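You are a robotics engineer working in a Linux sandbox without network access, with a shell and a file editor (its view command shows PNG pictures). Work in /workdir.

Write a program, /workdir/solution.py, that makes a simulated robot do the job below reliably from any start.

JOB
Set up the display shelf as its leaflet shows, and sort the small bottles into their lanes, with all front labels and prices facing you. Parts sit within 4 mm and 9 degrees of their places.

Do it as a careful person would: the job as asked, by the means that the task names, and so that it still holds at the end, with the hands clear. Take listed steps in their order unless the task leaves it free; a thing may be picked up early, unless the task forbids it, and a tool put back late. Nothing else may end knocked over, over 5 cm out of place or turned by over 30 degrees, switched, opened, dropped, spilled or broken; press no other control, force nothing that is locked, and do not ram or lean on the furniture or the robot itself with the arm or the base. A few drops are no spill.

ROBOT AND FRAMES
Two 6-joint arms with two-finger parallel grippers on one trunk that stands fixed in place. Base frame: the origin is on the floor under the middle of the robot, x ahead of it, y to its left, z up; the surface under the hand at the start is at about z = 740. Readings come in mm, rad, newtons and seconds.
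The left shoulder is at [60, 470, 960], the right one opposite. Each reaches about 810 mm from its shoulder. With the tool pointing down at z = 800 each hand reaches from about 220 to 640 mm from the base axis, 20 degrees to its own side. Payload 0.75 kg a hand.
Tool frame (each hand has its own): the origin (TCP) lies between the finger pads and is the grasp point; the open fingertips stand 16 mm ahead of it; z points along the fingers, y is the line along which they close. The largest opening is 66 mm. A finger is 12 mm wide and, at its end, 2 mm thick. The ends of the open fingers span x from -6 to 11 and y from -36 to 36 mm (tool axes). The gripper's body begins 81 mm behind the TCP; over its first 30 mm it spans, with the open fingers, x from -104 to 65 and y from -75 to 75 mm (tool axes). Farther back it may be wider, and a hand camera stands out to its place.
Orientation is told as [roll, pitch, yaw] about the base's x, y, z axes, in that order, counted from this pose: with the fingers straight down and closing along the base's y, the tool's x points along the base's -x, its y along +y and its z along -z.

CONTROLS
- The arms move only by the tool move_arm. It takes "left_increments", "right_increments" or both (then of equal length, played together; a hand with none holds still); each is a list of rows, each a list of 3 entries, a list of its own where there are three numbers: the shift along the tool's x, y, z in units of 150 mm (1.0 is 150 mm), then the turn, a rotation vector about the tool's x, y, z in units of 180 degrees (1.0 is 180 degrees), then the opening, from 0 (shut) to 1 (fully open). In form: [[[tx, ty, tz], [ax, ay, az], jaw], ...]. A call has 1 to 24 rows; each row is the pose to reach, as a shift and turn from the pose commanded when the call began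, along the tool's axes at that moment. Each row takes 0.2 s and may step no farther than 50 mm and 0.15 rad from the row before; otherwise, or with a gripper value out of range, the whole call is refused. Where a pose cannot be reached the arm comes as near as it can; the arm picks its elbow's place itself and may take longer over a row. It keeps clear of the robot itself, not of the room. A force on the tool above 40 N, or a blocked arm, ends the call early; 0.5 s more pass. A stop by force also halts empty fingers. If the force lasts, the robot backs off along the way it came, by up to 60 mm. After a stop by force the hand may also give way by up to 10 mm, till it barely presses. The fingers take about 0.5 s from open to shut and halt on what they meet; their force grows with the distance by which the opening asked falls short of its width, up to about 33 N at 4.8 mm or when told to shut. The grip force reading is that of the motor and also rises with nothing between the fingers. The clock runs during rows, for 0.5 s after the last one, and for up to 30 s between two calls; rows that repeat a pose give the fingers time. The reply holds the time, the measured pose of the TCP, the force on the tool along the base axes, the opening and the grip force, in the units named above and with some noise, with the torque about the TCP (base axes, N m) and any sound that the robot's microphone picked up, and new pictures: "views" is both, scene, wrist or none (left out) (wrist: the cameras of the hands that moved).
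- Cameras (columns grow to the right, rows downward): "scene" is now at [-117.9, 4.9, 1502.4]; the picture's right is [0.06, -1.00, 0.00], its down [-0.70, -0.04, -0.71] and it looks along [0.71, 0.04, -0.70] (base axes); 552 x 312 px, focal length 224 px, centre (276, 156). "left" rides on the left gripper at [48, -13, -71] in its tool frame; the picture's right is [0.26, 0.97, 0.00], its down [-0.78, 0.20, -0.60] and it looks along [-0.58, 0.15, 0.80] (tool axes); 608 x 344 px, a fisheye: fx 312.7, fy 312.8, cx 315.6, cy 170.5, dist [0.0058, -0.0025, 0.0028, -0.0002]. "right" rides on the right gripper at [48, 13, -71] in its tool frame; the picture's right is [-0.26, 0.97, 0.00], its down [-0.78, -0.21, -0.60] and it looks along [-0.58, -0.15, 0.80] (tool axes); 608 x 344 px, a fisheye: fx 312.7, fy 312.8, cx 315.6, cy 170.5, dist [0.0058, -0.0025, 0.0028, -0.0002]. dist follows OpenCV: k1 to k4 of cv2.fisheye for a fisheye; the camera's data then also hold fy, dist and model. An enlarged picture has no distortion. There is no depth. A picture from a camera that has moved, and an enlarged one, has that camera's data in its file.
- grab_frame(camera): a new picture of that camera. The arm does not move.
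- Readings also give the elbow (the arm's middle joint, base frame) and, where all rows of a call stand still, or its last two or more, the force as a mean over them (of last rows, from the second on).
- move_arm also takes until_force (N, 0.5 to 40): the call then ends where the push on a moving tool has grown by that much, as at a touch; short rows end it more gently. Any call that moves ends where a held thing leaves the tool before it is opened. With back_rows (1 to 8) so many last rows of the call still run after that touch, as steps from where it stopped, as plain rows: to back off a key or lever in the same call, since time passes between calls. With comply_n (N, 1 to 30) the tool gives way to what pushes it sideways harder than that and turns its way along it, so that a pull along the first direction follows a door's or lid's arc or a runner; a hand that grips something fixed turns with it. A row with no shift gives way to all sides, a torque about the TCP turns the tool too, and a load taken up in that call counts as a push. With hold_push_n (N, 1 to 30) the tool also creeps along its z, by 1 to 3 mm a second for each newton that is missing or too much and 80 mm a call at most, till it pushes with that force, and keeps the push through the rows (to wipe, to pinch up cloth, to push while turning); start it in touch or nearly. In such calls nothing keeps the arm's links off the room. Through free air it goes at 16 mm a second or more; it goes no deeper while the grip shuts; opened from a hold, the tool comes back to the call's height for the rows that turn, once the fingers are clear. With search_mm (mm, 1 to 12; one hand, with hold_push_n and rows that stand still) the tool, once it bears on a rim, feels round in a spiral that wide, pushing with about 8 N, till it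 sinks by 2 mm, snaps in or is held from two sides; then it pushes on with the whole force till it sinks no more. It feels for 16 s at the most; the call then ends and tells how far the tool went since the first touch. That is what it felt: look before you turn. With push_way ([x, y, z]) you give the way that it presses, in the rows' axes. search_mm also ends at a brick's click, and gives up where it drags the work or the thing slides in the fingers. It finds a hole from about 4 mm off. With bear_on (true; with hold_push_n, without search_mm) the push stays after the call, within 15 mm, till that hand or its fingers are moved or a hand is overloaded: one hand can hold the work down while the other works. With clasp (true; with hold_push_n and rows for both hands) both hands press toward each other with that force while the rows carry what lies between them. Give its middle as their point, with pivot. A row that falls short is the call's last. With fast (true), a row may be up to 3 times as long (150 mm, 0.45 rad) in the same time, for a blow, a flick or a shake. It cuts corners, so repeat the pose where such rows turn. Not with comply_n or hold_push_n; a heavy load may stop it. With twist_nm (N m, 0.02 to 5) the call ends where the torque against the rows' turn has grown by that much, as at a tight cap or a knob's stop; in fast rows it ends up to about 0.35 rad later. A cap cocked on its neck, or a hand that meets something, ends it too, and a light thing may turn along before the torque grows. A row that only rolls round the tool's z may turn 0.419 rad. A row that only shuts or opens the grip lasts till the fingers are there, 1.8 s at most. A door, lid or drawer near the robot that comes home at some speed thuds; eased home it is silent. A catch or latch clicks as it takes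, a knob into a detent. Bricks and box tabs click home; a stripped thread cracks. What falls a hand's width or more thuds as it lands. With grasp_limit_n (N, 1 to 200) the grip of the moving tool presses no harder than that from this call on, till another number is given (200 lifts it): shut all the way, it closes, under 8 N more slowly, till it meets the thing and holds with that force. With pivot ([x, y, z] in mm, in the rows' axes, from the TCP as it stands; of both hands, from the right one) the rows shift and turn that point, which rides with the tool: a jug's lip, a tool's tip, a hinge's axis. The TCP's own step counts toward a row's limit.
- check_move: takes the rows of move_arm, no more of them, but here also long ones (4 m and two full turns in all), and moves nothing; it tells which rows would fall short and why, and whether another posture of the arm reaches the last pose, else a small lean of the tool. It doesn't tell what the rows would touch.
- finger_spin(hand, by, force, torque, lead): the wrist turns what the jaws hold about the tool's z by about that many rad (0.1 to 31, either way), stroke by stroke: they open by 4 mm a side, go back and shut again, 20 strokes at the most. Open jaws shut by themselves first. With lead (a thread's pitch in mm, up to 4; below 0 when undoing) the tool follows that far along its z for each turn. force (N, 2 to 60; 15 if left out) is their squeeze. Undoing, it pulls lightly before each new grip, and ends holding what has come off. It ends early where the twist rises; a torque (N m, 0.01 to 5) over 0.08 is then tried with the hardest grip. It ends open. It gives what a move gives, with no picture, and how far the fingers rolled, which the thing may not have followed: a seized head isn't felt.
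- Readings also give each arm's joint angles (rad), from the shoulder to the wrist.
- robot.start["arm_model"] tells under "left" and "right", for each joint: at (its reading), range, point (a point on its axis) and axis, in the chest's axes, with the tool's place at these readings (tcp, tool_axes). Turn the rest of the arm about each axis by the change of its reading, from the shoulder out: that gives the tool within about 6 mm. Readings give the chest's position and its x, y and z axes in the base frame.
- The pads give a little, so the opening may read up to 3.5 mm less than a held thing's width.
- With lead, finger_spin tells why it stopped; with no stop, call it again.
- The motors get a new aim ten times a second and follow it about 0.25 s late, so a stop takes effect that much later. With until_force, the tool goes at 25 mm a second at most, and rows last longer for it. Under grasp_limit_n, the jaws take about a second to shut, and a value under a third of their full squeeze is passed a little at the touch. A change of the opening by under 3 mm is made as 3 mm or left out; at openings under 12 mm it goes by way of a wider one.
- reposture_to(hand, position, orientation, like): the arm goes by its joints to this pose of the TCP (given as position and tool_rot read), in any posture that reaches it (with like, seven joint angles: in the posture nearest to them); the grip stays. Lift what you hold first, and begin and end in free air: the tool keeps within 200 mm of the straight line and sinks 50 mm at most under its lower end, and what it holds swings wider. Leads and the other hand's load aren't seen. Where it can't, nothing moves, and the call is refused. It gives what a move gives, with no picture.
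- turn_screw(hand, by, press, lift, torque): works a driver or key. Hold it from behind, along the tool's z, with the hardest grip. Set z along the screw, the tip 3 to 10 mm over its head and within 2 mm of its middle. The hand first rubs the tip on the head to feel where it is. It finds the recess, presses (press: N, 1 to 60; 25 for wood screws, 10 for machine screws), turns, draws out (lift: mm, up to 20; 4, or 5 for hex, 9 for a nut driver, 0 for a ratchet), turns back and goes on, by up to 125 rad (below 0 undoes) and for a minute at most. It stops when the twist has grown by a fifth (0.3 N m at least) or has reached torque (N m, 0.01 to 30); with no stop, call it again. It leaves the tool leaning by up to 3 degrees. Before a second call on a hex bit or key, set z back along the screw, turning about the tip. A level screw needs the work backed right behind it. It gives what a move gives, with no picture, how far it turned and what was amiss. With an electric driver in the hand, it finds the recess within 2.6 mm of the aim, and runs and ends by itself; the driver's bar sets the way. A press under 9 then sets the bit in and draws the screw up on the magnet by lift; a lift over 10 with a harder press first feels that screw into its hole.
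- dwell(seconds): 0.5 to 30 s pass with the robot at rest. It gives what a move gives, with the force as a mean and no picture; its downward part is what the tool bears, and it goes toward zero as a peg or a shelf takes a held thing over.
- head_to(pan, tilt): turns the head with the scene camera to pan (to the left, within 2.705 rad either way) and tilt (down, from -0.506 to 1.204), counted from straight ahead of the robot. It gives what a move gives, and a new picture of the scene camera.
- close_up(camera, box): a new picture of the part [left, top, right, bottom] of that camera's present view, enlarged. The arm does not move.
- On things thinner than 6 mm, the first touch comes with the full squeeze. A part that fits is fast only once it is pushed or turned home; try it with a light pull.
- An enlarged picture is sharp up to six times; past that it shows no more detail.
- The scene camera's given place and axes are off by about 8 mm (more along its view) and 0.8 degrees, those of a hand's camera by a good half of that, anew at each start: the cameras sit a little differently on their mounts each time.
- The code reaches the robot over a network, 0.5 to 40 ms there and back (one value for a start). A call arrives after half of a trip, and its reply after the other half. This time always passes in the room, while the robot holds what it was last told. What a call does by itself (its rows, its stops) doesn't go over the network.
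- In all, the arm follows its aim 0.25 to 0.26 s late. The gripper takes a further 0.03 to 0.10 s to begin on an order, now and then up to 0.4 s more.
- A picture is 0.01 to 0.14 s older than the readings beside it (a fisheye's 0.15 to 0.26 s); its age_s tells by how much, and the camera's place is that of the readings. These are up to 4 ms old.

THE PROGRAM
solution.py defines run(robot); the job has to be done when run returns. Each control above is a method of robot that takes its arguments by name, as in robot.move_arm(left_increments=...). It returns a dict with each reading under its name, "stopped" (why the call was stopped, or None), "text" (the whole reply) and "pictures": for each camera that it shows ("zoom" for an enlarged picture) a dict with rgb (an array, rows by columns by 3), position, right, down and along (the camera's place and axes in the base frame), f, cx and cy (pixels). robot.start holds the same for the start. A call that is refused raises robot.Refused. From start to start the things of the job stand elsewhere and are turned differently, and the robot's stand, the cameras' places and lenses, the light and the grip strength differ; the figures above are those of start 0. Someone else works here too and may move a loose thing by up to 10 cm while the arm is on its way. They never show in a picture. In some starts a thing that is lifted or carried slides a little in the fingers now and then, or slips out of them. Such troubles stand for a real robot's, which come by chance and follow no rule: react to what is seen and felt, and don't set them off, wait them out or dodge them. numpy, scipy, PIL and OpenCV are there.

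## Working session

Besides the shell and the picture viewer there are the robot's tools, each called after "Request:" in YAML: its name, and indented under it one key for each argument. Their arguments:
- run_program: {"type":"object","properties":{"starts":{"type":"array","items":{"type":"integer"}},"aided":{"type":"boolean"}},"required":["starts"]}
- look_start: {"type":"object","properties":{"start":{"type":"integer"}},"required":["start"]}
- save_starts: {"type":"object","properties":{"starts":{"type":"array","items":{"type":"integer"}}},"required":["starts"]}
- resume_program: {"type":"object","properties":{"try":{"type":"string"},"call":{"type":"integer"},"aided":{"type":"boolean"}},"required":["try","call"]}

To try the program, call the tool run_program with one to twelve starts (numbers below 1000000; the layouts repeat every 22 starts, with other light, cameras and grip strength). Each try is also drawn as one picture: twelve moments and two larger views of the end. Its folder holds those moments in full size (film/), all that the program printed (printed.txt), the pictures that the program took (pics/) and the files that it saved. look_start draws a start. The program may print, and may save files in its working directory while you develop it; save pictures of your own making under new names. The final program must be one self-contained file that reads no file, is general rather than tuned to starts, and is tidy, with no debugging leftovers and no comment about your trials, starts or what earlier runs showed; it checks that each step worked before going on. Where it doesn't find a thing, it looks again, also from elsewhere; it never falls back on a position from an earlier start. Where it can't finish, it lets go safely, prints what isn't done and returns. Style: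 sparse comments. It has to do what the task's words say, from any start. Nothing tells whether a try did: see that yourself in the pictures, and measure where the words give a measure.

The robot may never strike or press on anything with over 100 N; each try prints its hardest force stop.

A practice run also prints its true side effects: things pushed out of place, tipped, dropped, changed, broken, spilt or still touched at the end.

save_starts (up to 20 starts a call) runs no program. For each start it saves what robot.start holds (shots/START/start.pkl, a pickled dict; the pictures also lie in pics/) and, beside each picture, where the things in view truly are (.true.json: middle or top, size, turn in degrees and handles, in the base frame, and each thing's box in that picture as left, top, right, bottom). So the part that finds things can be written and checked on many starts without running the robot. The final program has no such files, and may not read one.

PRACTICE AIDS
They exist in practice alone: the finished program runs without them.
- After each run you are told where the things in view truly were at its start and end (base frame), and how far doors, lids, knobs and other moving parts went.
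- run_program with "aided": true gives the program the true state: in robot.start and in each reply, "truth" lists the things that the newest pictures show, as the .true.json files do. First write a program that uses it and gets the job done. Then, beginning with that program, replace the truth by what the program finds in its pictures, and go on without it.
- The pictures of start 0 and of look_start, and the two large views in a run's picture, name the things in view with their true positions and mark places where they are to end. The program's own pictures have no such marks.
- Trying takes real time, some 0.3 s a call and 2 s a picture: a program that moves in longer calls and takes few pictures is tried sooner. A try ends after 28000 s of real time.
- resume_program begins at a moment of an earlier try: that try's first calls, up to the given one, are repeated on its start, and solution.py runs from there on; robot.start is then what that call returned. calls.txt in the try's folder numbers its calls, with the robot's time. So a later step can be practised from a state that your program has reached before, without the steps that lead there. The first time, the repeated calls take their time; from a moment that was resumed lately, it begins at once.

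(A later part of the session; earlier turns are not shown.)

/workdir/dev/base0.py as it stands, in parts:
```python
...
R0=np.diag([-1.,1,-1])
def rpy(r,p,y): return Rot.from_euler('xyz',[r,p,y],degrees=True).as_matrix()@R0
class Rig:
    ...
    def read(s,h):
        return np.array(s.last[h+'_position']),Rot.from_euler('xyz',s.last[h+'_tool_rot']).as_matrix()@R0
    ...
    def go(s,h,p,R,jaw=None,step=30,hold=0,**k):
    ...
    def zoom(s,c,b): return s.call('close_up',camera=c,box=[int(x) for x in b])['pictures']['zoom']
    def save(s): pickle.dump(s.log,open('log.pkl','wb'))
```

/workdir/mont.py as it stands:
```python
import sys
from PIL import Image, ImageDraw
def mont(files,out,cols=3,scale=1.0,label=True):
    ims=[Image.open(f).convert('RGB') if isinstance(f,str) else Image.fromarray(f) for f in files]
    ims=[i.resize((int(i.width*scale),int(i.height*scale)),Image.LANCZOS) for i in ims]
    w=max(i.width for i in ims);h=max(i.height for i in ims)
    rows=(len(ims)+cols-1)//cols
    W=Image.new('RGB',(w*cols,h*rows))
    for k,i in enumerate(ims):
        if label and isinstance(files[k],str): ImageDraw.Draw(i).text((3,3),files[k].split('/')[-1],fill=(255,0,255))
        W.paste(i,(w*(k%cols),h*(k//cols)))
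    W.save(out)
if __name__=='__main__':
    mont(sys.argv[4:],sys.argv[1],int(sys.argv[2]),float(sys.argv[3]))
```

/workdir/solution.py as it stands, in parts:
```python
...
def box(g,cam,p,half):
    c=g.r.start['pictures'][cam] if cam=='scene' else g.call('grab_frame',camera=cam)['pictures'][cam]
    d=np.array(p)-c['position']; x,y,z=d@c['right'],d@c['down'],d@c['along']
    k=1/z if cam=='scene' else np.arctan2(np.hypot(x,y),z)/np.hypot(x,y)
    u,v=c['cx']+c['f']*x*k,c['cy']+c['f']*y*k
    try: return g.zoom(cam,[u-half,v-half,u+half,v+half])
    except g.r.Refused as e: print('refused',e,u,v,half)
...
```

View /workdir/m.png

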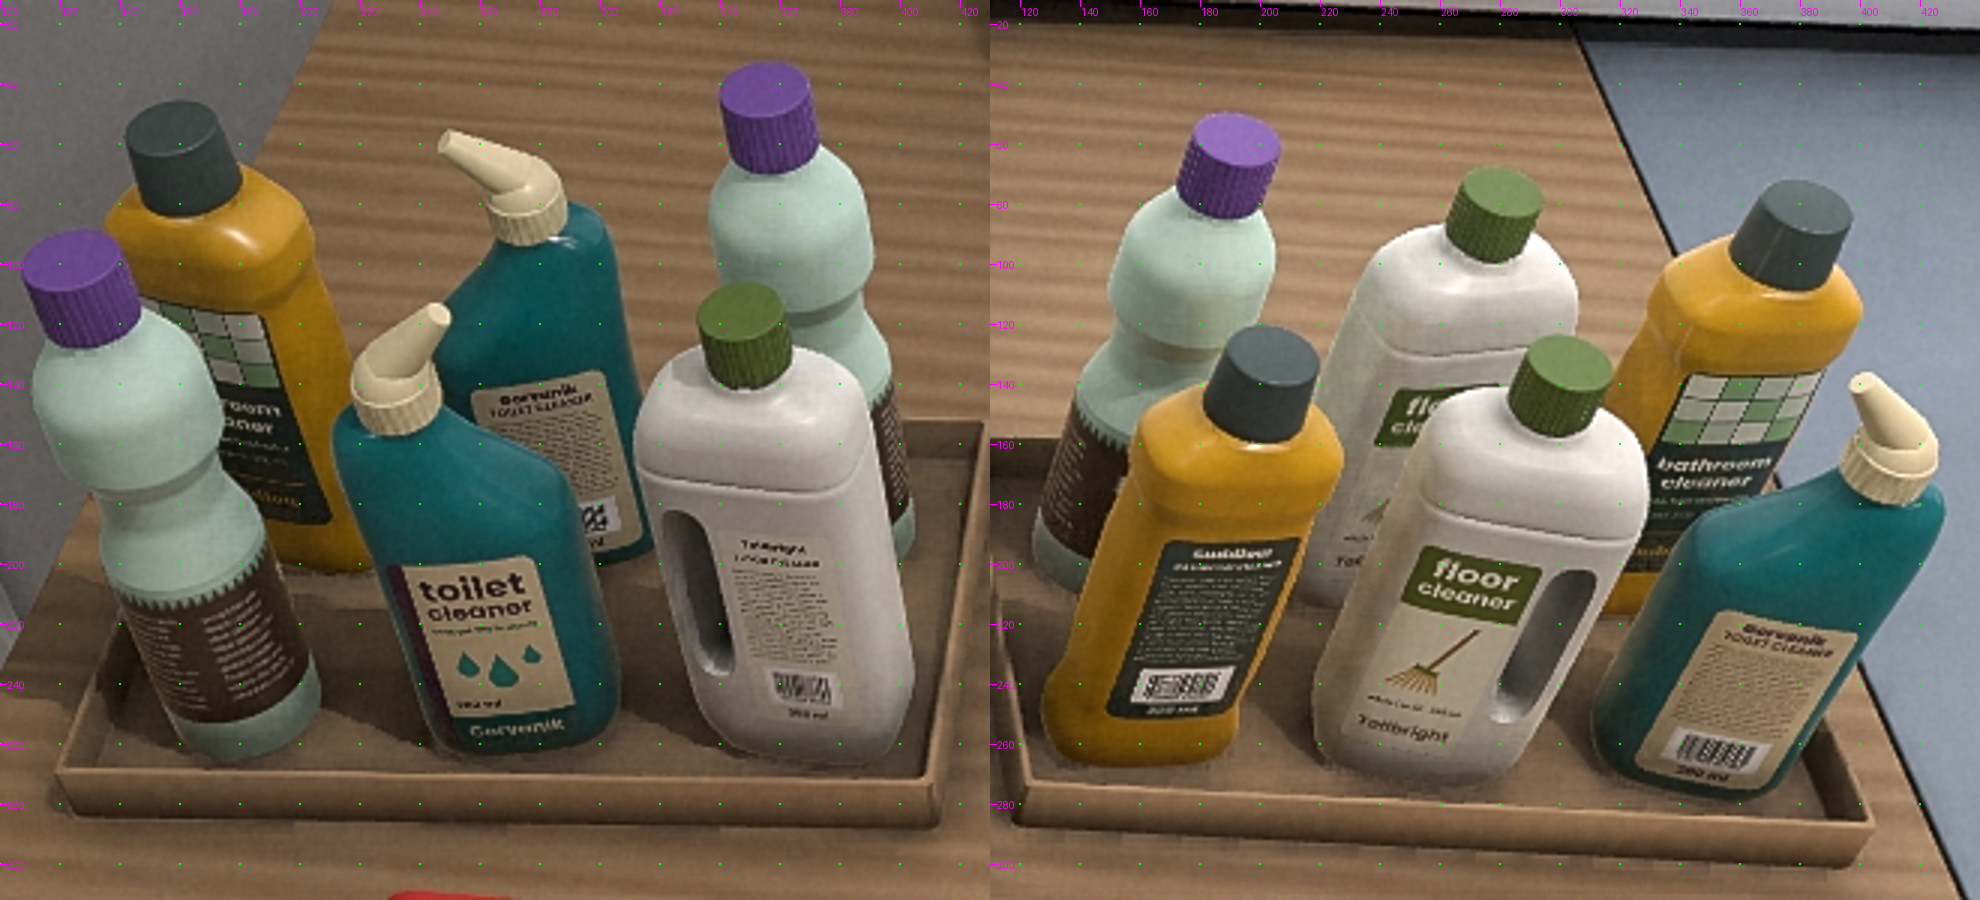

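```bash
cd /workdir; mkdir -p src
cat > src/a_geom.py <<'E'
"""Sets up the display shelf: dividers, front guard, price tickets, then the bottles lane by lane.

Solid models of all things are fitted to the edges in enlarged pictures. The fits feed one joint
estimate of the things, the cameras and the arms' errors, on which every move is planned and checked.
Units are mm and rad; poses are 4 x 4 matrices.
"""
import itertools

import cv2
import numpy as np
from scipy.spatial.transform import Rotation

DEG = np.pi / 180
TABLE_Z = 740.0
inv = np.linalg.inv
norm = np.linalg.norm


class Trouble(Exception):
    """A step did not work."""


# ---------------------------------------------------------------- poses

def pose(x=0.0, y=0.0, z=0.0, turn=(0.0, 0.0, 0.0)):
    T = np.eye(4)
    T[:3, :3] = cv2.Rodrigues(np.array(turn, float))[0]
    T[:3, 3] = x, y, z
    return T


def about(axis, angle):
    return pose(turn=np.eye(3)["xyz".index(axis)] * angle)


def twist(d):
    return pose(*d[:3], turn=d[3:])


def turn_of(T):
    return Rotation.from_matrix(T[..., :3, :3]).as_rotvec()


def yaw_of(T):
    return np.arctan2(T[1, 0] - T[0, 1], T[0, 0] + T[1, 1])


def lean_of(T):
    return np.arccos(np.clip(T[2, 2], -1, 1))


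def apply(T, points):
    return np.asarray(points) @ T[:3, :3].T + T[:3, 3]


def unit(v):
    return v / np.maximum(norm(v, axis=-1, keepdims=True), 1e-9)


def adjoint(T):
    A = np.zeros((6, 6))
    A[:3, :3] = A[3:, 3:] = T[:3, :3]
    A[:3, 3:] = np.cross(T[:3, 3], T[:3, :3], axis=0)
    return A


def between(A, B, share):
    T = A @ pose(turn=turn_of(inv(A) @ B) * share)
    T[:3, 3] += (B[:3, 3] - A[:3, 3]) * share
    return T


# ---------------------------------------------------------------- joint estimate

class Belief:
    """An error-state Kalman filter over a tree of frames."""

    def __init__(self):
        self.cov = np.zeros((0, 0))
        self.frames = []

    def add(self, frame, sigma):
        first = len(self.cov)
        self.cov = np.pad(self.cov, (0, len(sigma)))
        self.cov[first:, first:] = np.diag(np.square(sigma))
        self.frames.append(frame)
        return slice(first, len(self.cov))

    def shift(self, step):
        for frame in self.frames:
            frame.nudge(step[frame.span])

    def basis(self, rows):
        """The state's directions, of unit prior variance, that these rows can tell apart."""
        cross = self.cov @ rows.T
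        values, vectors = np.linalg.eigh(rows @ cross)
        keep = values > 1e-6
        return cross @ vectors[:, keep] / np.sqrt(values[keep])

    def observe(self, rows, misses, sigma):
        cross = self.cov @ rows.T
        gain = cross @ inv(rows @ cross + np.diag(np.square(sigma)))
        self.cov -= gain @ cross.T
        self.cov = (self.cov + self.cov.T) / 2
        self.shift(gain @ misses)


def spread(x, y, z, roll, pitch, yaw):
    """Standard deviations of a pose, from mm and degrees."""
    return np.array([x, y, z, roll * DEG, pitch * DEG, yaw * DEG])


class Frame:
    """An uncertain pose, relative to a parent frame or to the room."""

    def __init__(self, belief, local, sigma, parent=None, shape=None, name=""):
        self.belief, self.local, self.parent, self.shape, self.name = belief, local, parent, shape, name
        self.span = belief.add(self, sigma)

    @property
    def T(self):
        return self.local if self.parent is None else self.parent.T @ self.local

    def jacobian(self):
        J = np.zeros((6, len(self.belief.cov))) if self.parent is None else self.parent.jacobian()
        J[:, self.span] += adjoint(self.T)
        return J

    def nudge(self, step):
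        self.local = self.local @ twist(step)

    def loosen(self, sigma, centre=np.eye(4)):
        A = adjoint(centre)
        self.belief.cov[self.span, self.span] += A @ np.diag(np.square(sigma)) @ A.T

    def reset(self, local, sigma, parent=None):
        self.local, self.parent = local, parent
        self.belief.cov[self.span] = self.belief.cov[:, self.span] = 0
        self.loosen(sigma)

    def rows_against(self, other):
        """How this frame's pose, relative to another and in its own axes, follows from the state."""
        return adjoint(inv(self.T)) @ (self.jacobian() - (0 if other is None else other.jacobian()))

    def attach(self, parent):
        rows, cov = self.rows_against(parent), self.belief.cov
        self.local, self.parent = (self.T if parent is None else inv(parent.T) @ self.T), parent
        cov[self.span] = rows @ cov
        cov[:, self.span] = cov @ rows.T


# ---------------------------------------------------------------- solids

class Shape:
    """Convex solids and their edges, lofted through stacks of polygons: (rings, colour) pairs.

    A loft without a colour is a rough one: it only hides what lies behind it. Patches are printed
    areas, as (box's low corner, high corner, colour).
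    """

    def __init__(self, *lofts, patches=()):
        self.solids, self.patches, edges, boxes = [], patches, [np.zeros((0, 4, 3))], []
        for rings, colour in lofts:
            rings = np.array(rings, float)
            ahead, mid = np.roll(rings, -1, 1), rings.mean(1)
            lid = unit(np.cross(rings - mid[:, None], ahead - mid[:, None]).sum(1))
            sense = np.sign(lid[0] @ (mid[-1] - mid[0]))
            lid *= sense
            side = sense * unit(np.cross(ahead[1:] - rings[:-1], rings[1:] - ahead[:-1]))
            for k, normals in enumerate(side):
                corners = rings[k:k + 2].reshape(-1, 3)
                normals = np.vstack([normals, -lid[k], lid[k + 1]])
                self.solids.append((normals, (corners @ normals.T).max(0), colour))
                boxes.append(list(itertools.product(*zip(corners.min(0), corners.max(0)))))
            if colour is not None:
                ends = np.ones_like(side[:1])
                faces = np.vstack([-lid[0] * ends, side, lid[-1] * ends])
                edges.append(np.stack([rings, ahead, faces[:-1], faces[1:]], 2).reshape(-1, 4, 3))
                edges.append(np.stack([rings[:-1], rings[1:], side, np.roll(side, 1, 1)], 2).reshape(-1, 4, 3))
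        self.edges, self.boxes = np.vstack(edges), np.array(boxes)
        self.low, self.high = self.boxes.min((0, 1)), self.boxes.max((0, 1))
        self.corners = np.array(list(itertools.product(*zip(self.low, self.high))))


def rect(x0, x1, y0, y1, z):
    return [(x0, y0, z), (x1, y0, z), (x1, y1, z), (x0, y1, z)]


def block(x0, x1, y0, y1, z0, z1, colour=None, bevel=None):
    """A box; bevel gives the top's insets on its four sides and the height of the slope."""
    if bevel is None:
        return [rect(x0, x1, y0, y1, z0), rect(x0, x1, y0, y1, z1)], colour
    a, b, c, d, height = bevel
    return [rect(x0, x1, y0, y1, z0), rect(x0, x1, y0, y1, z1 - height),
            rect(x0 + a, x1 - b, y0 + c, y1 - d, z1)], colour


def moved(lofts, x=0.0, y=0.0):
    return [(np.array(rings) + (x, y, 0), colour) for rings, colour in lofts]


def paired(axis, *lofts):
    mirror = np.where(np.arange(3) == "xyz".index(axis), -1, 1)
    return list(lofts) + [(np.array(rings) * mirror, colour) for rings, colour in lofts]

E
cat > src/c_vision.py <<'E'

# ---------------------------------------------------------------- fitting models to pictures

def log_colour(rgb):
    return np.log(rgb + np.float32(14))


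class Shot:
    """An enlarged picture, and the frame of the camera that took it."""

    def __init__(self, picture, camera):
        self.rgb = np.asarray(picture["rgb"], np.float32)
        self.f, self.centre = picture["f"], np.array([picture["cx"], picture["cy"]]) - 0.5
        self.size = np.array(self.rgb.shape[1::-1])
        self.camera = camera

    def pixels(self, points):
        return points[..., :2] / np.maximum(points[..., 2:], 1.0) * self.f + self.centre

    def inside(self, pixels, margin=3):
        return ((pixels > margin) & (pixels < self.size - 1 - margin)).all(-1)

    def colours(self, pixels, image=None):
        grid = np.ascontiguousarray(pixels.reshape(len(pixels), -1, 2), np.float32)
        found = cv2.remap(self.rgb if image is None else image, grid, None, cv2.INTER_LINEAR,
                          borderMode=cv2.BORDER_REPLICATE)
        return found.reshape(*pixels.shape[:-1], -1)

    def cast(self, pixels, bodies):
        """What the models show at these pixels: depth, colour (nan if unknown) and the body's index."""
        eye = self.camera.T
        rays = np.c_[(pixels - self.centre) / self.f, np.ones(len(pixels))]
        fall = rays @ eye[2, :3]
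        depth = np.where(fall < -0.1, (TABLE_Z - 3 - eye[2, 3]) / np.minimum(fall, -0.1), 1e5)
        colour = np.where(fall[:, None] < -0.1, np.array(WOOD, float), np.nan)
        owner = np.full(len(pixels), -1)
        u, v = pixels.T
        for index, (shape, T) in enumerate(bodies):
            seen = inv(eye) @ T
            boxes = apply(seen, shape.boxes)
            flat = self.pixels(boxes)
            low, high = flat.min(1), flat.max(1)
            near = boxes[..., 2].min(1) < 1
            low[near], high[near] = -1e5, 1e5
            shown = np.flatnonzero((boxes[..., 2].max(1) > 1) & (high > 0).all(1) & (low < self.size).all(1))
            origin = inv(seen)[:3, 3]
            for k in shown:
                at = np.flatnonzero((u > low[k, 0]) & (u < high[k, 0]) & (v > low[k, 1]) & (v < high[k, 1]))
                if not len(at):
                    continue
                normals, offsets, paint = shape.solids[k]
                slope = rays[at] @ (seen[:3, :3] @ normals.T) + 1e-12
                reach = (offsets - normals @ origin) / slope
                entries = np.where(slope < 0, reach, -1e9)
                entry = entries.max(1)
                hit = (entry < np.where(slope > 0, reach, 1e9).min(1)) & (entry > 0) & (entry < depth[at])
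                at = at[hit]
                depth[at], owner[at] = entry[hit], index
                colour[at] = np.nan if paint is None else paint
                if shape.patches:
                    spots = origin + rays[at] @ seen[:3, :3] * depth[at, None]
                    for corner, far_corner, ink in shape.patches:
                        colour[at[((spots > corner) & (spots < far_corner)).all(1)]] = ink
                rise = (normals @ T[2, :3])[entries[hit].argmax(1)]
                colour[at] *= (0.64 + np.maximum(0.36 * rise, 0.2 * rise))[:, None]
        return depth, colour, owner


class Outline:
    """Points on the visible edges of some bodies, with the change of colour expected across each."""

    def __init__(self, shot, targets, bodies, gap=5.0, most=900):
        self.shot, self.bodies, parts = shot, bodies, []
        for index, (shape, T) in enumerate(targets):
            seen = inv(shot.camera.T) @ T
            ends, faces = apply(seen, shape.edges[:, :2]), shape.edges[:, 2:] @ seen[:3, :3].T
            facing = (faces * ends.mean(1, keepdims=True)).sum(2) < 0
            crease = (faces[:, 0] * faces[:, 1]).sum(1) < 0.6
            ends = ends[((facing[:, 0] != facing[:, 1]) | (crease & facing[:, 0])) & (ends[..., 2].max(1) > 15)]
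            length = np.minimum(norm(np.diff(shot.pixels(ends), axis=1)[:, 0], axis=1), 900)
            count = np.where(length > 2 * gap, 2 * (length / 2 / gap) ** 0.7, length / gap)
            count = np.diff(np.floor(np.r_[0, np.cumsum(count)])).astype(int)
            edge = np.repeat(np.arange(len(ends)), count)
            share = (np.arange(len(edge)) - (np.cumsum(count) - count)[edge] + 0.7) / (count[edge] + 0.4)
            along = ends[edge, 1] - ends[edge, 0]
            parts.append(np.c_[ends[edge, 0] + along * share[:, None], unit(along), np.full(len(edge), index)])
        rows = np.vstack(parts)
        rows = rows[(rows[:, 2] > 15) & shot.inside(shot.pixels(rows[:, :3]))]
        rows = rows[np.random.default_rng(0).permutation(len(rows))[:3 * most]]
        self.points, self.target = rows[:, :3], rows[:, 6].astype(int)
        self.pixels = shot.pixels(self.points)
        self.normals = unit(shot.pixels(self.points + rows[:, 3:6]) - self.pixels) @ [[0, 1], [-1, 0]]
        self.change, nearest = self.expected(0.8, slice(None))
        depth = self.points[:, 2]
        keep = np.flatnonzero((norm(self.change, axis=1) > 0.22) & (nearest > depth - 5 - 6 * depth / shot.f))[:most]
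        for field in ("points", "target", "pixels", "normals", "change"):
            setattr(self, field, getattr(self, field)[keep])

    def expected(self, width, some):
        side = self.normals[some] * width
        depth, colour, _ = self.shot.cast(np.vstack([self.pixels[some] + side, self.pixels[some] - side]), self.bodies)
        tone = log_colour(colour).reshape(2, -1, 3)
        return np.nan_to_num(tone[0] - tone[1]), depth.reshape(2, -1).min(0)

    def motion(self, twists):
        """The points' shifts in the camera's axes for each direction of the state."""
        own = twists[self.target]
        return own[:, :3] + np.cross(own[:, 3:], self.points[:, :, None], axis=1)

    def across(self, motion):
        """The same, as pixels across the edges."""
        rays = self.points[:, :2] / self.points[:, 2:]
        flat = (motion[:, :2] - rays[:, :, None] * motion[:, 2:]) * (self.shot.f / self.points[:, 2, None, None])
        return (flat * self.normals[:, :, None]).sum(1)

    def search(self, motion):
        """Coarse-to-fine random search of the prior; gives some good, distinct states."""
        rng, some = np.random.default_rng(1), slice(0, 260)
        across = self.across(motion)
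        power = across.T @ across / len(across)
        width = np.clip(np.sqrt(np.trace(power)) / 2.5, 1.5, 20)
        states = rng.normal(size=(2500 if width > 3 else 600, len(power))) * 1.2
        states[0] = 0
        tone = log_colour(self.shot.rgb)
        points, motion = self.points[some].astype(np.float32), motion[some].astype(np.float32)
        while True:
            image = cv2.GaussianBlur(tone, (0, 0), width * 0.5)
            change = self.expected(width, some)[0] if width > 1.5 else self.change[some]
            gauge = (change / (norm(change, axis=1, keepdims=True) ** 2 + 0.1)).astype(np.float32)
            side = self.normals[some] * width
            scatter = np.linalg.cholesky(inv(2 * np.eye(len(power)) + power / (0.6 * width) ** 2))
            for scale in (1.0, 0.6, 0.6):
                shifts = (states.astype(np.float32) @ motion.reshape(-1, len(power)).T).reshape(len(states), -1, 3)
                pixels = self.shot.pixels(points + shifts)
                step = self.shot.colours(pixels + side, image) - self.shot.colours(pixels - side, image)
                match = np.tanh(2 * np.einsum("knc,nc->kn", step, gauge)).sum(1)
                score = match / max((norm(change, axis=1) > 0.2).sum(), 30) - 0.003 * (states ** 2).sum(1)
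                best = distinct(states[np.argsort(-score)[:200]], power, 0.5 * width, 24)
                parents = best[(len(best) * rng.random(500) ** 2).astype(int)]
                states = np.vstack([best, parents + scale * rng.normal(size=parents.shape) @ scatter.T])
            if width <= 1.5:
                return distinct(best, power, 1.5, 4)
            width = max(width / 2, 1.5)

    def measure(self, pixels, reach):
        """The offset across each edge, from these pixels to the picture's edge, and how clear that is."""
        steps = np.arange(-reach - 2, reach + 2.01, 0.5)
        strip = self.shot.colours(pixels[:, None] + self.normals[:, None] * steps[:, None], self.shot.smooth)
        gauge = unit(self.change) / (strip.mean(1) + 14)
        line = (strip * gauge[:, None]).sum(2)
        slope = line[:, 4:] - line[:, :-4]
        left, mid, right = slope[:, :-2], slope[:, 1:-1], slope[:, 2:]
        clarity = np.clip((mid - 0.025) / (0.22 * norm(self.change, axis=1, keepdims=True)), 0, None)
        merit = np.where((mid >= left) & (mid > right), clarity / (1 + clarity), 0)
        merit *= np.exp(-0.5 * (steps[3:-3] / reach) ** 2)
        at = np.arange(len(pixels)), merit.argmax(1)
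        fine = 0.25 * (right[at] - left[at]) / np.maximum(2 * mid[at] - left[at] - right[at], 1e-6)
        weight = np.minimum(clarity[at], 1) * (merit[at] > 0.15) * self.shot.inside(pixels)
        return steps[3:-3][at[1]] + np.clip(fine, -0.25, 0.25), weight

    def refine(self, motion, state, prior, slack, reaches):
        """Robust least squares from a state; gives it, its information and each point's agreement."""
        across = self.across(motion)
        noise = np.hypot(0.35, slack[self.target] * self.shot.f / self.points[:, 2])
        worth = np.minimum(40 / np.bincount(self.target)[self.target], 0.35) / noise ** 2
        for reach in reaches:
            offset, weight = self.measure(self.shot.pixels(self.points + motion @ state), reach)
            aim = offset + across @ state
            for tolerance in (reach, reach / 2, reach / 4):
                agree = weight / (1 + ((aim - across @ state) / np.maximum(tolerance, 2 * noise)) ** 2) ** 2
                weighted = across.T * agree * worth
                information = np.eye(len(state)) + weighted @ across
                state = np.linalg.solve(information, weighted @ aim + prior)
        return state, information, weight * np.exp(-0.5 * ((aim - across @ state) / (0.6 + 1.5 * noise)) ** 2)


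def distinct(states, power, apart, most):
    spots = states @ np.linalg.cholesky(power + 1e-9 * np.eye(len(power)))
    free, chosen = np.ones(len(states), bool), []
    while free.any() and len(chosen) < most:
        chosen.append(free.argmax())
        free &= norm(spots - spots[chosen[-1]], axis=1) > apart
    return states[chosen]


def fit(shot, things, bodies, least=0.4, keep=True):
    """Fits things to a picture and, if that share of their edges agrees, takes it into the estimate.

    bodies() lists all that may show. Gives the share that agrees, or None if too little is in view.
    """
    belief, camera = shot.camera.belief, shot.camera
    shot.smooth = cv2.GaussianBlur(shot.rgb, (0, 0), 0.7)
    scale = np.array([1, 1, 1, 200, 200, 200])[:, None]
    rows = np.array([adjoint(inv(camera.T)) @ (thing.jacobian() - camera.jacobian()) for thing in things])
    basis = belief.basis(np.vstack(rows * scale))
    twists, slack = rows @ basis, np.array([thing.shape.slack for thing in things])
    before = [frame.local for frame in belief.frames]
    total, share = np.zeros(basis.shape[1]), None
    for lap in range(3):
        outline = Outline(shot, [(thing.shape, thing.T) for thing in things], bodies())
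        if len(outline.points) < 14 or not len(total):
            share = None
            break
        motion = outline.motion(twists)
        starts = [0 * total] + ([] if lap else list(outline.search(motion)))
        tries = [outline.refine(motion, start, -total, slack, (3, 2) if lap else (4, 2.5)) for start in starts]
        step, information, agree = max(tries, key=lambda t: t[2].mean() - 0.003 * ((t[0] + total) ** 2).sum())
        belief.shift(basis @ step)
        total, share = total + step, agree.mean()
        if lap and np.abs(outline.across(motion) @ step).mean() < 0.5:
            break
    if keep and share is not None and share >= least:
        belief.cov -= basis @ (np.eye(len(total)) - inv(information)) @ basis.T
    else:
        for frame, local in zip(belief.frames, before):
            frame.local = local
    return share

E
python3 - <<'E'
s=open('/workdir/src/a_geom.py').read()
s=s.replace("def __init__(self, *lofts, patches=()):\n        self.solids, self.patches, edges, boxes = [], patches, [np.zeros((0, 4, 3))], []","def __init__(self, *lofts, patches=(), slack=0.15):\n        self.solids, self.patches, self.slack = [], patches, slack\n        edges, boxes = [np.zeros((0, 4, 3))], []")
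s=s.replace("areas, as (box's low corner, high corner, colour).","areas, as (box's low corner, high corner, colour). Slack is how far the real edges may be off.")
open('/workdir/src/a_geom.py','w').write(s)
E
cat dev/base0.py > solution.py; cat >> solution.py <<'E'
def run(robot):
    g=Rig(robot); rng=np.random.default_rng(0)
    gd=[t for t in robot.start['truth'] if t['name']=='front guard'][0]['centre']
    c=np.array([gd[0]-160,gd[1]-28,760])
    try:
        for h,s in(('left',1),('right',-1)):
            p,_=g.read(h); g.go(h,[p[0]-30,p[1],1080],R0); g.go(h,[250,s*560,1080],R0)
        cam=robot.start['pictures']['scene']
        def sz(p,half):
            d=np.array(p)-cam['position']; u,v=cam['cx']+cam['f']*(d@cam['right'])/(d@cam['along']),cam['cy']+cam['f']*(d@cam['down'])/(d@cam['along'])
            half=half*cam['f']/(d@cam['along']); g.zoom('scene',[u-half,v-half*.55,u+half,v+half*.55])
        sz(c,680); sz(c+[30,0,0],220)
        for t in robot.start['truth'][1:2]+robot.start['truth'][4:5]: sz(t['centre'],170)
        sz(c+[90,370,70],260); sz(c+[90,-340,70],260); sz(c+[330,0,100],300)
        for h,s in(('left',1),('right',-1)):
            g.go(h,[330,c[1]+s*150,1080],R0)
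            n=0; prev=None
            while n<26:
                yaw=rng.uniform(-120,120); tilt=rng.uniform(0,50); az=rng.uniform(-np.pi,np.pi)
                R=Rot.from_rotvec(np.array([np.cos(az),np.sin(az),0])*tilt,degrees=True).as_matrix()@rpy(0,0,yaw)
                look=R@np.array([-.45,s*.15,.88])
                if look[2]>-.55: continue
                p=c+[rng.uniform(-50,0),rng.uniform(-60,60),0]-look*rng.uniform(70,260)
                w=p-200*R[:,2]
                if np.linalg.norm(w-[60,s*470,960])>585 or p[2]<850 or p[0]<270 or p[0]>c[0]+110 or w[2]<1000: continue
                pts=p+np.array([[0,0,0],[-113,0,-110],[64,0,-80],[0,78,-80],[0,-78,-80]])@R.T
                if ((abs(pts[:,1]-c[1])>170)&(pts[:,2]<975)).any() or pts[:,0].max()>c[0]+200: continue
                n+=1
                g.go(h,p,R,hold=2); g.zoom(h,[90,100,540,180])
            g.go(h,[330,c[1]+s*100,1050],R0); g.go(h,[250,s*560,1080],R0)
    finally: g.save()
    print(' '*3000)
E
```

```text
(no output)
```

Request:
run_program:
  starts: [3,8,1]
  aided: true

```text
start 3: the program ran to its end; ended at 159 s after 121 calls; force stops 0; side effects: none; picture: runs/006_start3/film.png
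truly, at the start (base frame, mm): lane divider middle [336.0, 259.0, 775.0], turned -92.0 degrees; lane divider middle [370.0, 258.0, 775.0], turned -92.0 degrees; lane divider middle [404.0, 256.0, 775.0], turned -92.0 degrees; front guard middle [637.0, -8.0, 768.0], turned -93.0 degrees; toilet cleaner ticket middle [349.0, -389.0, 771.0], turned -105.0 degrees; bathroom cleaner ticket middle [328.0, -284.0, 771.0], turned -105.0 degrees; bleach ticket middle [303.0, -377.0, 771.0], turned -105.0 degrees; floor cleaner ticket middle [374.0, -297.0, 771.0], turned -105.0 degrees; small bleach bottle middle [520.0, 421.0, 837.0], turned 53.0 degrees; small toilet cleaner bottle middle [523.0, 335.0, 829.0], turned -79.0 degrees; small floor cleaner bottle middle [527.0, 245.0, 829.0], turned 85.0 degrees; small bathroom cleaner bottle middle [598.0, 425.0, 829.0], turned -101.0 degrees; small toilet cleaner bottle middle [602.0, 336.0, 829.0], turned 108.0 degrees; small bleach bottle middle [605.0, 249.0, 837.0], turned -157.0 degrees; small bathroom cleaner bottle middle [532.0, -282.0, 829.0], turned 96.0 degrees; small floor cleaner bottle middle [532.0, -370.0, 829.0], turned -100.0 degrees
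truly, at the end (base frame, mm): lane divider middle [336.0, 259.0, 775.0], turned -92.0 degrees; lane divider middle [370.0, 258.0, 775.0], turned -92.0 degrees; lane divider middle [404.0, 256.0, 775.0], turned -92.0 degrees; front guard middle [637.0, -8.0, 768.0], turned -93.0 degrees; toilet cleaner ticket middle [349.0, -389.0, 771.0], turned -105.0 degrees; bathroom cleaner ticket middle [328.0, -284.0, 771.0], turned -105.0 degrees; bleach ticket middle [303.0, -377.0, 771.0], turned -105.0 degrees; floor cleaner ticket middle [374.0, -297.0, 771.0], turned -105.0 degrees; small bleach bottle middle [520.0, 421.0, 837.0], turned 53.0 degrees; small toilet cleaner bottle middle [523.0, 335.0, 829.0], turned -79.0 degrees; small floor cleaner bottle middle [527.0, 245.0, 829.0], turned 85.0 degrees; small bathroom cleaner bottle middle [598.0, 425.0, 829.0], turned -101.0 degrees; small toilet cleaner bottle middle [602.0, 336.0, 829.0], turned 108.0 degrees; small bleach bottle middle [605.0, 249.0, 837.0], turned -157.0 degrees; small bathroom cleaner bottle middle [532.0, -282.0, 829.0], turned 96.0 degrees; small floor cleaner bottle middle [532.0, -370.0, 829.0], turned -100.0 degrees

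start 8: the program ran to its end; ended at 168 s after 121 calls; force stops 1, the hardest at 40 N; side effects: none; picture: runs/006_start8/film.png
truly, at the start (base frame, mm): lane divider middle [393.0, 337.0, 775.0], turned -87.0 degrees; lane divider middle [427.0, 339.0, 775.0], turned -87.0 degrees; lane divider middle [461.0, 342.0, 775.0], turned -87.0 degrees; front guard middle [633.0, 15.0, 768.0], turned -92.0 degrees; toilet cleaner ticket middle [315.0, -300.0, 771.0], turned -87.0 degrees; bathroom cleaner ticket middle [262.0, -207.0, 771.0], turned -87.0 degrees; bleach ticket middle [267.0, -303.0, 771.0], turned -87.0 degrees; floor cleaner ticket middle [310.0, -204.0, 771.0], turned -87.0 degrees; small bleach bottle middle [544.0, 442.0, 837.0], turned 48.0 degrees; small toilet cleaner bottle middle [541.0, 355.0, 829.0], turned -84.0 degrees; small floor cleaner bottle middle [538.0, 266.0, 829.0], turned 80.0 degrees; small bathroom cleaner bottle middle [621.0, 440.0, 829.0], turned -106.0 degrees; small toilet cleaner bottle middle [619.0, 351.0, 829.0], turned 103.0 degrees; small bleach bottle middle [616.0, 264.0, 837.0], turned -162.0 degrees; small bathroom cleaner bottle middle [539.0, -236.0, 829.0], turned 101.0 degrees; small floor cleaner bottle middle [546.0, -324.0, 829.0], turned -95.0 degrees
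truly, at the end (base frame, mm): lane divider middle [393.0, 337.0, 775.0], turned -87.0 degrees; lane divider middle [427.0, 339.0, 775.0], turned -87.0 degrees; lane divider middle [461.0, 342.0, 775.0], turned -87.0 degrees; front guard middle [633.0, 15.0, 768.0], turned -92.0 degrees; toilet cleaner ticket middle [315.0, -300.0, 771.0], turned -87.0 degrees; bathroom cleaner ticket middle [262.0, -207.0, 771.0], turned -87.0 degrees; bleach ticket middle [267.0, -303.0, 771.0], turned -87.0 degrees; floor cleaner ticket middle [310.0, -204.0, 771.0], turned -87.0 degrees; small bleach bottle middle [544.0, 442.0, 837.0], turned 48.0 degrees; small toilet cleaner bottle middle [541.0, 355.0, 829.0], turned -84.0 degrees; small floor cleaner bottle middle [538.0, 266.0, 829.0], turned 80.0 degrees; small bathroom cleaner bottle middle [621.0, 440.0, 829.0], turned -106.0 degrees; small toilet cleaner bottle middle [619.0, 351.0, 829.0], turned 103.0 degrees; small bleach bottle middle [616.0, 264.0, 837.0], turned -162.0 degrees; small bathroom cleaner bottle middle [455.0, -294.0, 770.0], turned 122.0 degrees; small floor cleaner bottle middle [546.0, -324.0, 829.0], turned -95.0 degrees

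start 1: the program ran to its end; ended at 143 s after 121 calls; force stops 1, the hardest at 43 N; side effects: none; picture: runs/006_start1/film.png
truly, at the start (base frame, mm): lane divider middle [266.0, 258.0, 775.0], turned -91.0 degrees; lane divider middle [300.0, 258.0, 775.0], turned -91.0 degrees; lane divider middle [334.0, 257.0, 775.0], turned -91.0 degrees; front guard middle [644.0, 61.0, 768.0], turned -94.0 degrees; toilet cleaner ticket middle [410.0, -286.0, 771.0], turned -104.0 degrees; bathroom cleaner ticket middle [386.0, -181.0, 771.0], turned -104.0 degrees; bleach ticket middle [363.0, -274.0, 771.0], turned -104.0 degrees; floor cleaner ticket middle [433.0, -192.0, 771.0], turned -104.0 degrees; small bleach bottle middle [524.0, 525.0, 837.0], turned 49.0 degrees; small toilet cleaner bottle middle [523.0, 438.0, 829.0], turned -83.0 degrees; small floor cleaner bottle middle [523.0, 349.0, 829.0], turned 81.0 degrees; small bathroom cleaner bottle middle [602.0, 524.0, 829.0], turned -105.0 degrees; small toilet cleaner bottle middle [602.0, 435.0, 829.0], turned 104.0 degrees; small bleach bottle middle [601.0, 348.0, 837.0], turned -161.0 degrees; small bathroom cleaner bottle middle [547.0, -195.0, 829.0], turned 97.0 degrees; small floor cleaner bottle middle [548.0, -283.0, 829.0], turned -99.0 degrees
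truly, at the end (base frame, mm): lane divider middle [266.0, 258.0, 775.0], turned -91.0 degrees; lane divider middle [300.0, 258.0, 775.0], turned -91.0 degrees; lane divider middle [334.0, 257.0, 775.0], turned -91.0 degrees; front guard middle [644.0, 61.0, 768.0], turned -94.0 degrees; toilet cleaner ticket middle [410.0, -286.0, 771.0], turned -104.0 degrees; bathroom cleaner ticket middle [386.0, -181.0, 771.0], turned -104.0 degrees; bleach ticket middle [363.0, -274.0, 771.0], turned -104.0 degrees; floor cleaner ticket middle [433.0, -192.0, 771.0], turned -104.0 degrees; small bleach bottle middle [524.0, 525.0, 837.0], turned 49.0 degrees; small toilet cleaner bottle middle [523.0, 438.0, 829.0], turned -83.0 degrees; small floor cleaner bottle middle [523.0, 349.0, 829.0], turned 81.0 degrees; small bathroom cleaner bottle middle [602.0, 524.0, 829.0], turned -105.0 degrees; small toilet cleaner bottle middle [602.0, 435.0, 829.0], turned 104.0 degrees; small bleach bottle middle [601.0, 348.0, 837.0], turned -161.0 degrees; small bathroom cleaner bottle middle [547.0, -195.0, 829.0], turned 97.0 degrees; small floor cleaner bottle middle [548.0, -283.0, 829.0], turned -99.0 degrees
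```

```bash
cd /workdir; ls -l --time-style=full-iso runs/*/log.pkl; df -h . | tail -1
```

```text
-rw-r--r-- 1 agent agent 19706010 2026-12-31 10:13:53.953559451 +0000 runs/004_start3/log.pkl
-rw-r--r-- 1 agent agent 27269999 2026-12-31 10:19:48.869572423 +0000 runs/005_start3/log.pkl
-rw-r--r-- 1 agent agent 63654253 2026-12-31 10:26:21.873586787 +0000 runs/006_start1/log.pkl
-rw-r--r-- 1 agent agent 63643667 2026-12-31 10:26:25.549586921 +0000 runs/006_start3/log.pkl
-rw-r--r-- 1 agent agent 63658706 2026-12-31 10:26:35.709587292 +0000 runs/006_start8/log.pkl
/dev/vda        252G  1.8G   80G   3% /
```

```bash
cd /workdir; for s in 8 1; do grep -v None -B2 -A1 runs/006_start$s/printed.txt | cut -c1-260 | head -8; done
cat > src/b_models.py <<'E'

# ---------------------------------------------------------------- models of the things
# A thing's own axes: origin under its middle, front toward -x, y to the left, z up.

WOOD, CARD, SLATE, WHITE = (150, 116, 86), (146, 112, 80), (84, 92, 106), (228, 224, 222)
GREY, GLASS, RED, BLACK = (150, 150, 152), (196, 200, 206), (196, 44, 42), (52, 52, 54)

D = dict(P=78.0, deck=11.3, xf=-34.0, xb=173.0, W=167.0, xt=-25.0, pw=5.45, pl=35.6, pin=2.55, plin=32.5, pb=1.5, ph=12.0, pch=3.0,
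         xp=9.0, yp0=154.0, yp1=166.0, qin=2.55, qb=1.9, qh=26.0, yq=162.3, ro=5.45, rh=8.0, rb=1.5,
         cf0=6.1, cf1=15.0, cr0=158.5, cr1=167.6, ch=12.0, gb=2.4, gc=1.5, wy0=154.0, wy1=157.2, wh=34.6, wx0=9.5, wx1=170.6,
         sx=45.0, sy=95.0, sz=4.0, sw=4.6, sh=18.0, se=4.6, si=2.7, sb=1.0, dp=34.0, tx=45.0, ty=95.0, tpx=24.0, tpy=48.0, gx=25.0, gy=172.0,
         ax=81.0, ay=134.0, ah=24.0, r1=20.0, r2=8.0, r3=2.0,
         fc=2.4, ft=4.3, fz=15.5, fth=0.7, fw=27.0, fT=19.0, fw2=27.0)
LANE = D["P"]
DECK = D["deck"]


def pocket(width, length, outer_width, outer_length, low, high, bevel, colour):
    """A slot along y with a lead-in; widths and lengths are halves."""
    return (paired("x", block(width, outer_width, -outer_length, outer_length, low, high, colour, (bevel, 0, 0, 0, 3)))
            + paired("y", block(-width, width, length, outer_length, low, high, colour, (0, 0, bevel, 0, 3))))


def shelf_shape(d):
    z, P = d.deck, d.P
    lofts = [block(d.xf, d.xb, -d.W, d.W, 0, z, SLATE), block(d.cr1, d.wx1, -d.wy0, d.wy0, z, z + d.wh, SLATE)]
    lofts += paired("y", block(d.wx0, d.wx1, d.wy0, d.wy1, z, z + d.wh, SLATE),
                    block(-d.qin, d.qin, d.yq, d.yp1, z, z + d.qh, WHITE, (0, 0, d.qb, 0, 3)),
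                    *paired("x", block(d.qin, d.xp, d.yp0, d.yp1, z, z + d.qh, WHITE, (d.qb, 0, 0, 0, 3))))
    lofts += paired("x", block(d.qin, d.ro, -d.yp0, d.yp0, z, z + d.rh, WHITE, (d.rb, 0, 0, 0, 2.5)))
    for lane in (-1.5, -0.5, 0.5, 1.5):
        lofts += moved(pocket(d.pin, d.plin, d.pw, d.pl, z, z + d.ph, d.pb, WHITE), d.xt, lane * P)
        right, left = (-d.wy0 if lane < -1 else (lane - .5) * P + d.gb), (d.wy0 if lane > 1 else (lane + .5) * P - d.gb)
        for x0, x1 in ((d.cf0, d.cf1), (d.cr0, d.cr1)):
            lofts.append(block(x0, x1, right, left, z, z + d.ch, WHITE, (0, 0, d.gc * (lane > -1), d.gc * (lane < 1), 2.5)))
    return Shape(*lofts)


def stand_shape(d, depth, width, length, slots):
    lofts = [block(-depth, depth, -width, width, 0, d.sz, GREY)]
    for x, y in slots:
        lofts += moved(pocket(d.si, length + 1, d.sw, length + d.se, d.sz, d.sh, d.sb, GREY), x, y)
    return Shape(*lofts, slack=0.3)


def plate_shape(length, height, radii, colour, slack=0.15):
    """A 4 mm plate; the radii of its corners go round from the lower left one, by the lower right."""
    outline = []
    for k, radius in enumerate(radii):
        y, z = (length / 2 - radius) * (1, -1, -1, 1)[k], (radius, height - radius)[k > 1]
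        for angle in -np.pi / 2 * (k + np.linspace(0, 1, 2 + int(radius ** 0.6))):
            outline.append((y + radius * np.cos(angle), z + radius * np.sin(angle)))
    return Shape(([[(x, y, z) for y, z in outline] for x in (-2, 2)], colour), slack=slack)


def finger_lofts(d, opening):
    y = opening / 2
    tip = [rect(d.fc - d.ft, d.fc + d.ft, y, y + d.fth, d.fz), rect(d.fc - d.fw2, d.fc + d.fw, y, y + d.fT, -44)]
    cut = np.array(tip[0]) * 0.3 + np.array(tip[1]) * 0.7
    root = [cut, rect(-28, 33, y, y + 22, -44), rect(-29, 34, y, y + 28, -56), rect(-22, 26, y, y + 28, -76)]
    return paired("y", ([tip[0], cut], BLACK), (root, None))


HAND_BODY = [block(-24, 26, -78, 78, -102, -74), block(-36, 36, -36, 36, -225, -102),
             ([rect(-116, -58, -24, 24, -102), rect(-116, -30, -24, 24, -124), rect(-80, -30, -24, 24, -148)], None)]

E
cat > dev/lib.py <<'E'
import sys, glob, pickle, types, time
sys.path.insert(0,'/workdir')
for _f in sorted(glob.glob('/workdir/src/[a-y]_*.py')): exec(compile(open(_f).read(),_f,'exec'))
from mont import mont
np.set_printoptions(suppress=True,precision=2,linewidth=170)
def reading(r,h):
    T=pose(*r[h+'_position']);T[:3,:3]=Rotation.from_euler('xyz',r[h+'_tool_rot']).as_matrix()@np.diag([-1.,1,-1]);return T
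def campose(c):
    T=pose(*c['position']);T[:3,:3]=Rotation.from_matrix(np.array([c['right'],c['down'],c['along']]).T).as_matrix();return T
def six(T): return np.r_[T[:3,3],turn_of(T)/DEG]
def overlay(shot,things,bodies,s=1):
    shot.smooth=cv2.GaussianBlur(shot.rgb,(0,0),.7)
    im=cv2.resize(shot.rgb.astype(np.uint8),None,fx=s,fy=s,interpolation=cv2.INTER_CUBIC)
    o=Outline(shot,[(t.shape,t.T) for t in things],bodies,most=2000)
    if len(o.pixels):
        off,w=o.measure(o.pixels,3)
        for p,a,b in zip((o.pixels+.5)*s-.5,off,w):
            cv2.circle(im,(int(round(p[0])),int(round(p[1]))),1,(0,255,0) if b>.3 and abs(a)<1 else (255,255,0) if b>.3 else (255,0,255),-1)
    return im
E
cat > dev/t1.py <<'E'
from lib import *
d=types.SimpleNamespace(**D)
S=int(sys.argv[1]); log=pickle.load(open(f'/workdir/runs/006_start{S}/log.pkl','rb'))
st=log[0][2]; gd=[t for t in st['truth'] if t['name']=='front guard'][0]
B=Belief(); cam=Frame(B,campose(st['pictures']['scene']),spread(6,6,10,.6,.6,.6))
shelf=Frame(B,pose(gd['centre'][0]-225,gd['centre'][1]-28,740),spread(20,20,.01,.01,.01,4),shape=shelf_shape(d))
tr=st['truth']
def tp(t,z=None): return pose(*t['centre'][:2],t['foot_top_z'][0] if z is None else z,(0,0,(t['yaw']+90)*DEG))
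tk=dict(tr[4],centre=np.mean([t['centre'] for t in tr[4:8]],0))
sg=spread(.5,.5,.01,.01,.01,.4)
stands=[Frame(B,tp(tr[1],740),sg,shape=stand_shape(d,d.sx,d.sy,80,[(-d.dp,0),(0,0),(d.dp,0)])),Frame(B,tp(tr[3],740),sg,shape=stand_shape(d,d.gx,d.gy,161,[(0,0)])),
 Frame(B,tp(tk,740),sg,shape=stand_shape(d,d.tx,d.ty,32,[(a*d.tpx,b*d.tpy) for a in(-1,1) for b in (-1,1)]))]
cols=[RED]*3+[GLASS,(20,120,130),(225,150,20),(150,220,165),(232,222,210)]
parts=[Frame(B,tp(t),spread(.5,.5,.2,.1,1,.4),shape=plate_shape(t['size'][0],t['size'][2],(2,2,20,8) if i<3 else (1,1,1,1),cols[i])) for i,t in enumerate(tr[:8])]
allf=[shelf]+stands+parts
bodies=lambda:[(f.shape,f.T) for f in allf]
shots=[Shot(log[i][2]['pictures']['zoom'],cam) for i in range(1,8)]
t=time.time()
print(fit(shots[0],parts+stands,bodies),fit(shots[1],[shelf],bodies),fit(shots[1],[stands[1],parts[3]],bodies),fit(shots[2],[stands[0]]+parts[:3],bodies),fit(shots[3],[stands[2]]+parts[4:],bodies),time.time()-t)
print(six(shelf.T),six(inv(campose(st['pictures']['scene']))@cam.T))
mont([overlay(s,allf,bodies(),1.6) for s in shots[:4]],'/workdir/m.png',2)
ims=[];out=[]
for i,(n,k,r) in enumerate(log):
    if n=='close_up' and k['camera']!='scene':
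        h=k['camera'];p=r['pictures']['zoom'];B2=Belief()
        H=Frame(B2,reading(log[i-1][2],h),spread(5,5,5,2.2,2.2,2.2),shape=Shape(*finger_lofts(d,66)))
        C=Frame(B2,inv(H.T)@campose(p),spread(3,3,3,.4,.4,.4),parent=H)
        sh=Frame(B2,shelf.T,spread(0,0,0,0,0,0),shape=shelf.shape)
        b=lambda:[(f.shape,f.T) for f in allf+[H]]
        s=Shot(p,C);t=time.time();a=fit(s,[H],lambda:[(H.shape,H.T)]);q=fit(s,[sh],b)
        E=H.T[:3,3]-reading(log[i-1][2],h)[:3,3],turn_of(H.T@inv(reading(log[i-1][2],h)))/DEG
        if len(sys.argv)>2: print(i,h,a and round(a,2),q and round(q,2),E[0].round(1),E[1].round(1),six(inv(inv(reading(log[i-1][2],h))@campose(p))@C.local).round(1),round(time.time()-t,1))
        out.append((i,h,q,C.T,C.local))
        if len(ims)<6 and i%8==1: ims.append(overlay(s,[sh,H],b()))
pickle.dump((shelf.T,cam.T,[f.T for f in stands+parts],out),open(f'/workdir/dev/loc{S}.pkl','wb'))
print(np.array([o[2] or 0 for o in out]))
mont(ims,'/workdir/m1.png',3)
E
cd dev; rm -f ../m*.png; python3 t1.py 3 v | awk 'NR<14 || (NR>28 && NR<40) || NR>54'
```

```text
59 left [302.3  12.6 876.2] err [ 71.7 -98.9 -29.1] [-64.82  -2.18  78.63] None [-2.5, 13.6, 2.9] 66.0 75.8
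61 left [338.9   9.8 922.5] err [ 23.4 -55.1 -85.7] [-85.2   -1.52 108.19] None [3.3, -10.3, -6.7] 66.0 78.3
63 left [303.9 -48.3 850.7] err [150.3  -5.6  85.1] [-89.71   2.59 104.9 ] stopped in row 15 (left hand): the force on the tool passed its limit at 40 N (the readings are from after the stop); the commanded pose is now the measured one [-4.1, 7.9, 4.1] 66.0 82
65 left [ 330.   87. 1050.] err [-105.2 -135.3 -142.3] [-90.18   1.26 105.15] None [3.1, -11.4, 1.3] 66.0 84.8
--
120 right [ 330. -113. 1050.] err [ 107.9  -43.4 -114.3] [ 15.97  30.54 -32.2 ] None [0.9, 1.6, -3.8] 66.0 163.8
121 right [ 250. -560. 1080.] err [-105.5   61.3 -121.7] [ 17.91  28.72 -30.98] None [4.9, -2.9, -0.7] 66.0 167.6
                                                                                                                                                                                                                                                                    
92 right [294.6  57.8 899.4] err [ 255.7  -90.1 -104.4] [-42.07 -34.03 161.24] None [-0.3, 8.5, 12.5] 64.3 121.3
94 right [392.5 -69.2 976.2] err [  70.6  120.6 -149.4] [-40.46 -27.39 160.4 ] None [7.2, 11.8, -2.9] 65.9 124.1
96 right [402.7  13.2 870.3] err [ 93.3  19.9 -92.1] [-48.61 -33.06 164.3 ] stopped in row 7 (right hand): the force on the tool passed its limit at 43 N (the readings are from after the stop); the commanded pose is now the measured one [5.1, 4.9, -0.2] 65.9 1
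98 right [385.9 -39.3 944.5] err [  98.5   80.3 -123. ] [  36.41   45.28 -131.55] None [-5.8, -8.1, 3.4] 65.9 127.4
--
120 right [ 330.  -67. 1050.] err [ -10.3   47.  -289.3] [ 18.   -21.53  46.69] None [4.4, 9.2, -1.0] 65.9 142.5
121 right [ 250. -560. 1080.] err [  69.7  534.8 -319.6] [ 17.83 -22.04  47.04] None [2.7, 10.0, 0.5] 65.3 143.2
                                                                                                                                                                                                                                                                    Traceback (most recent call last):
  File "/workdir/dev/t1.py", line 17, in <module>
    shots=[Shot(log[i][2]['pictures']['zoom'],cam) for i in range(1,8)]
                ~~~~~~~~~~~~~~~~~~~~~^^^^^^^^
KeyError: 'zoom'
```

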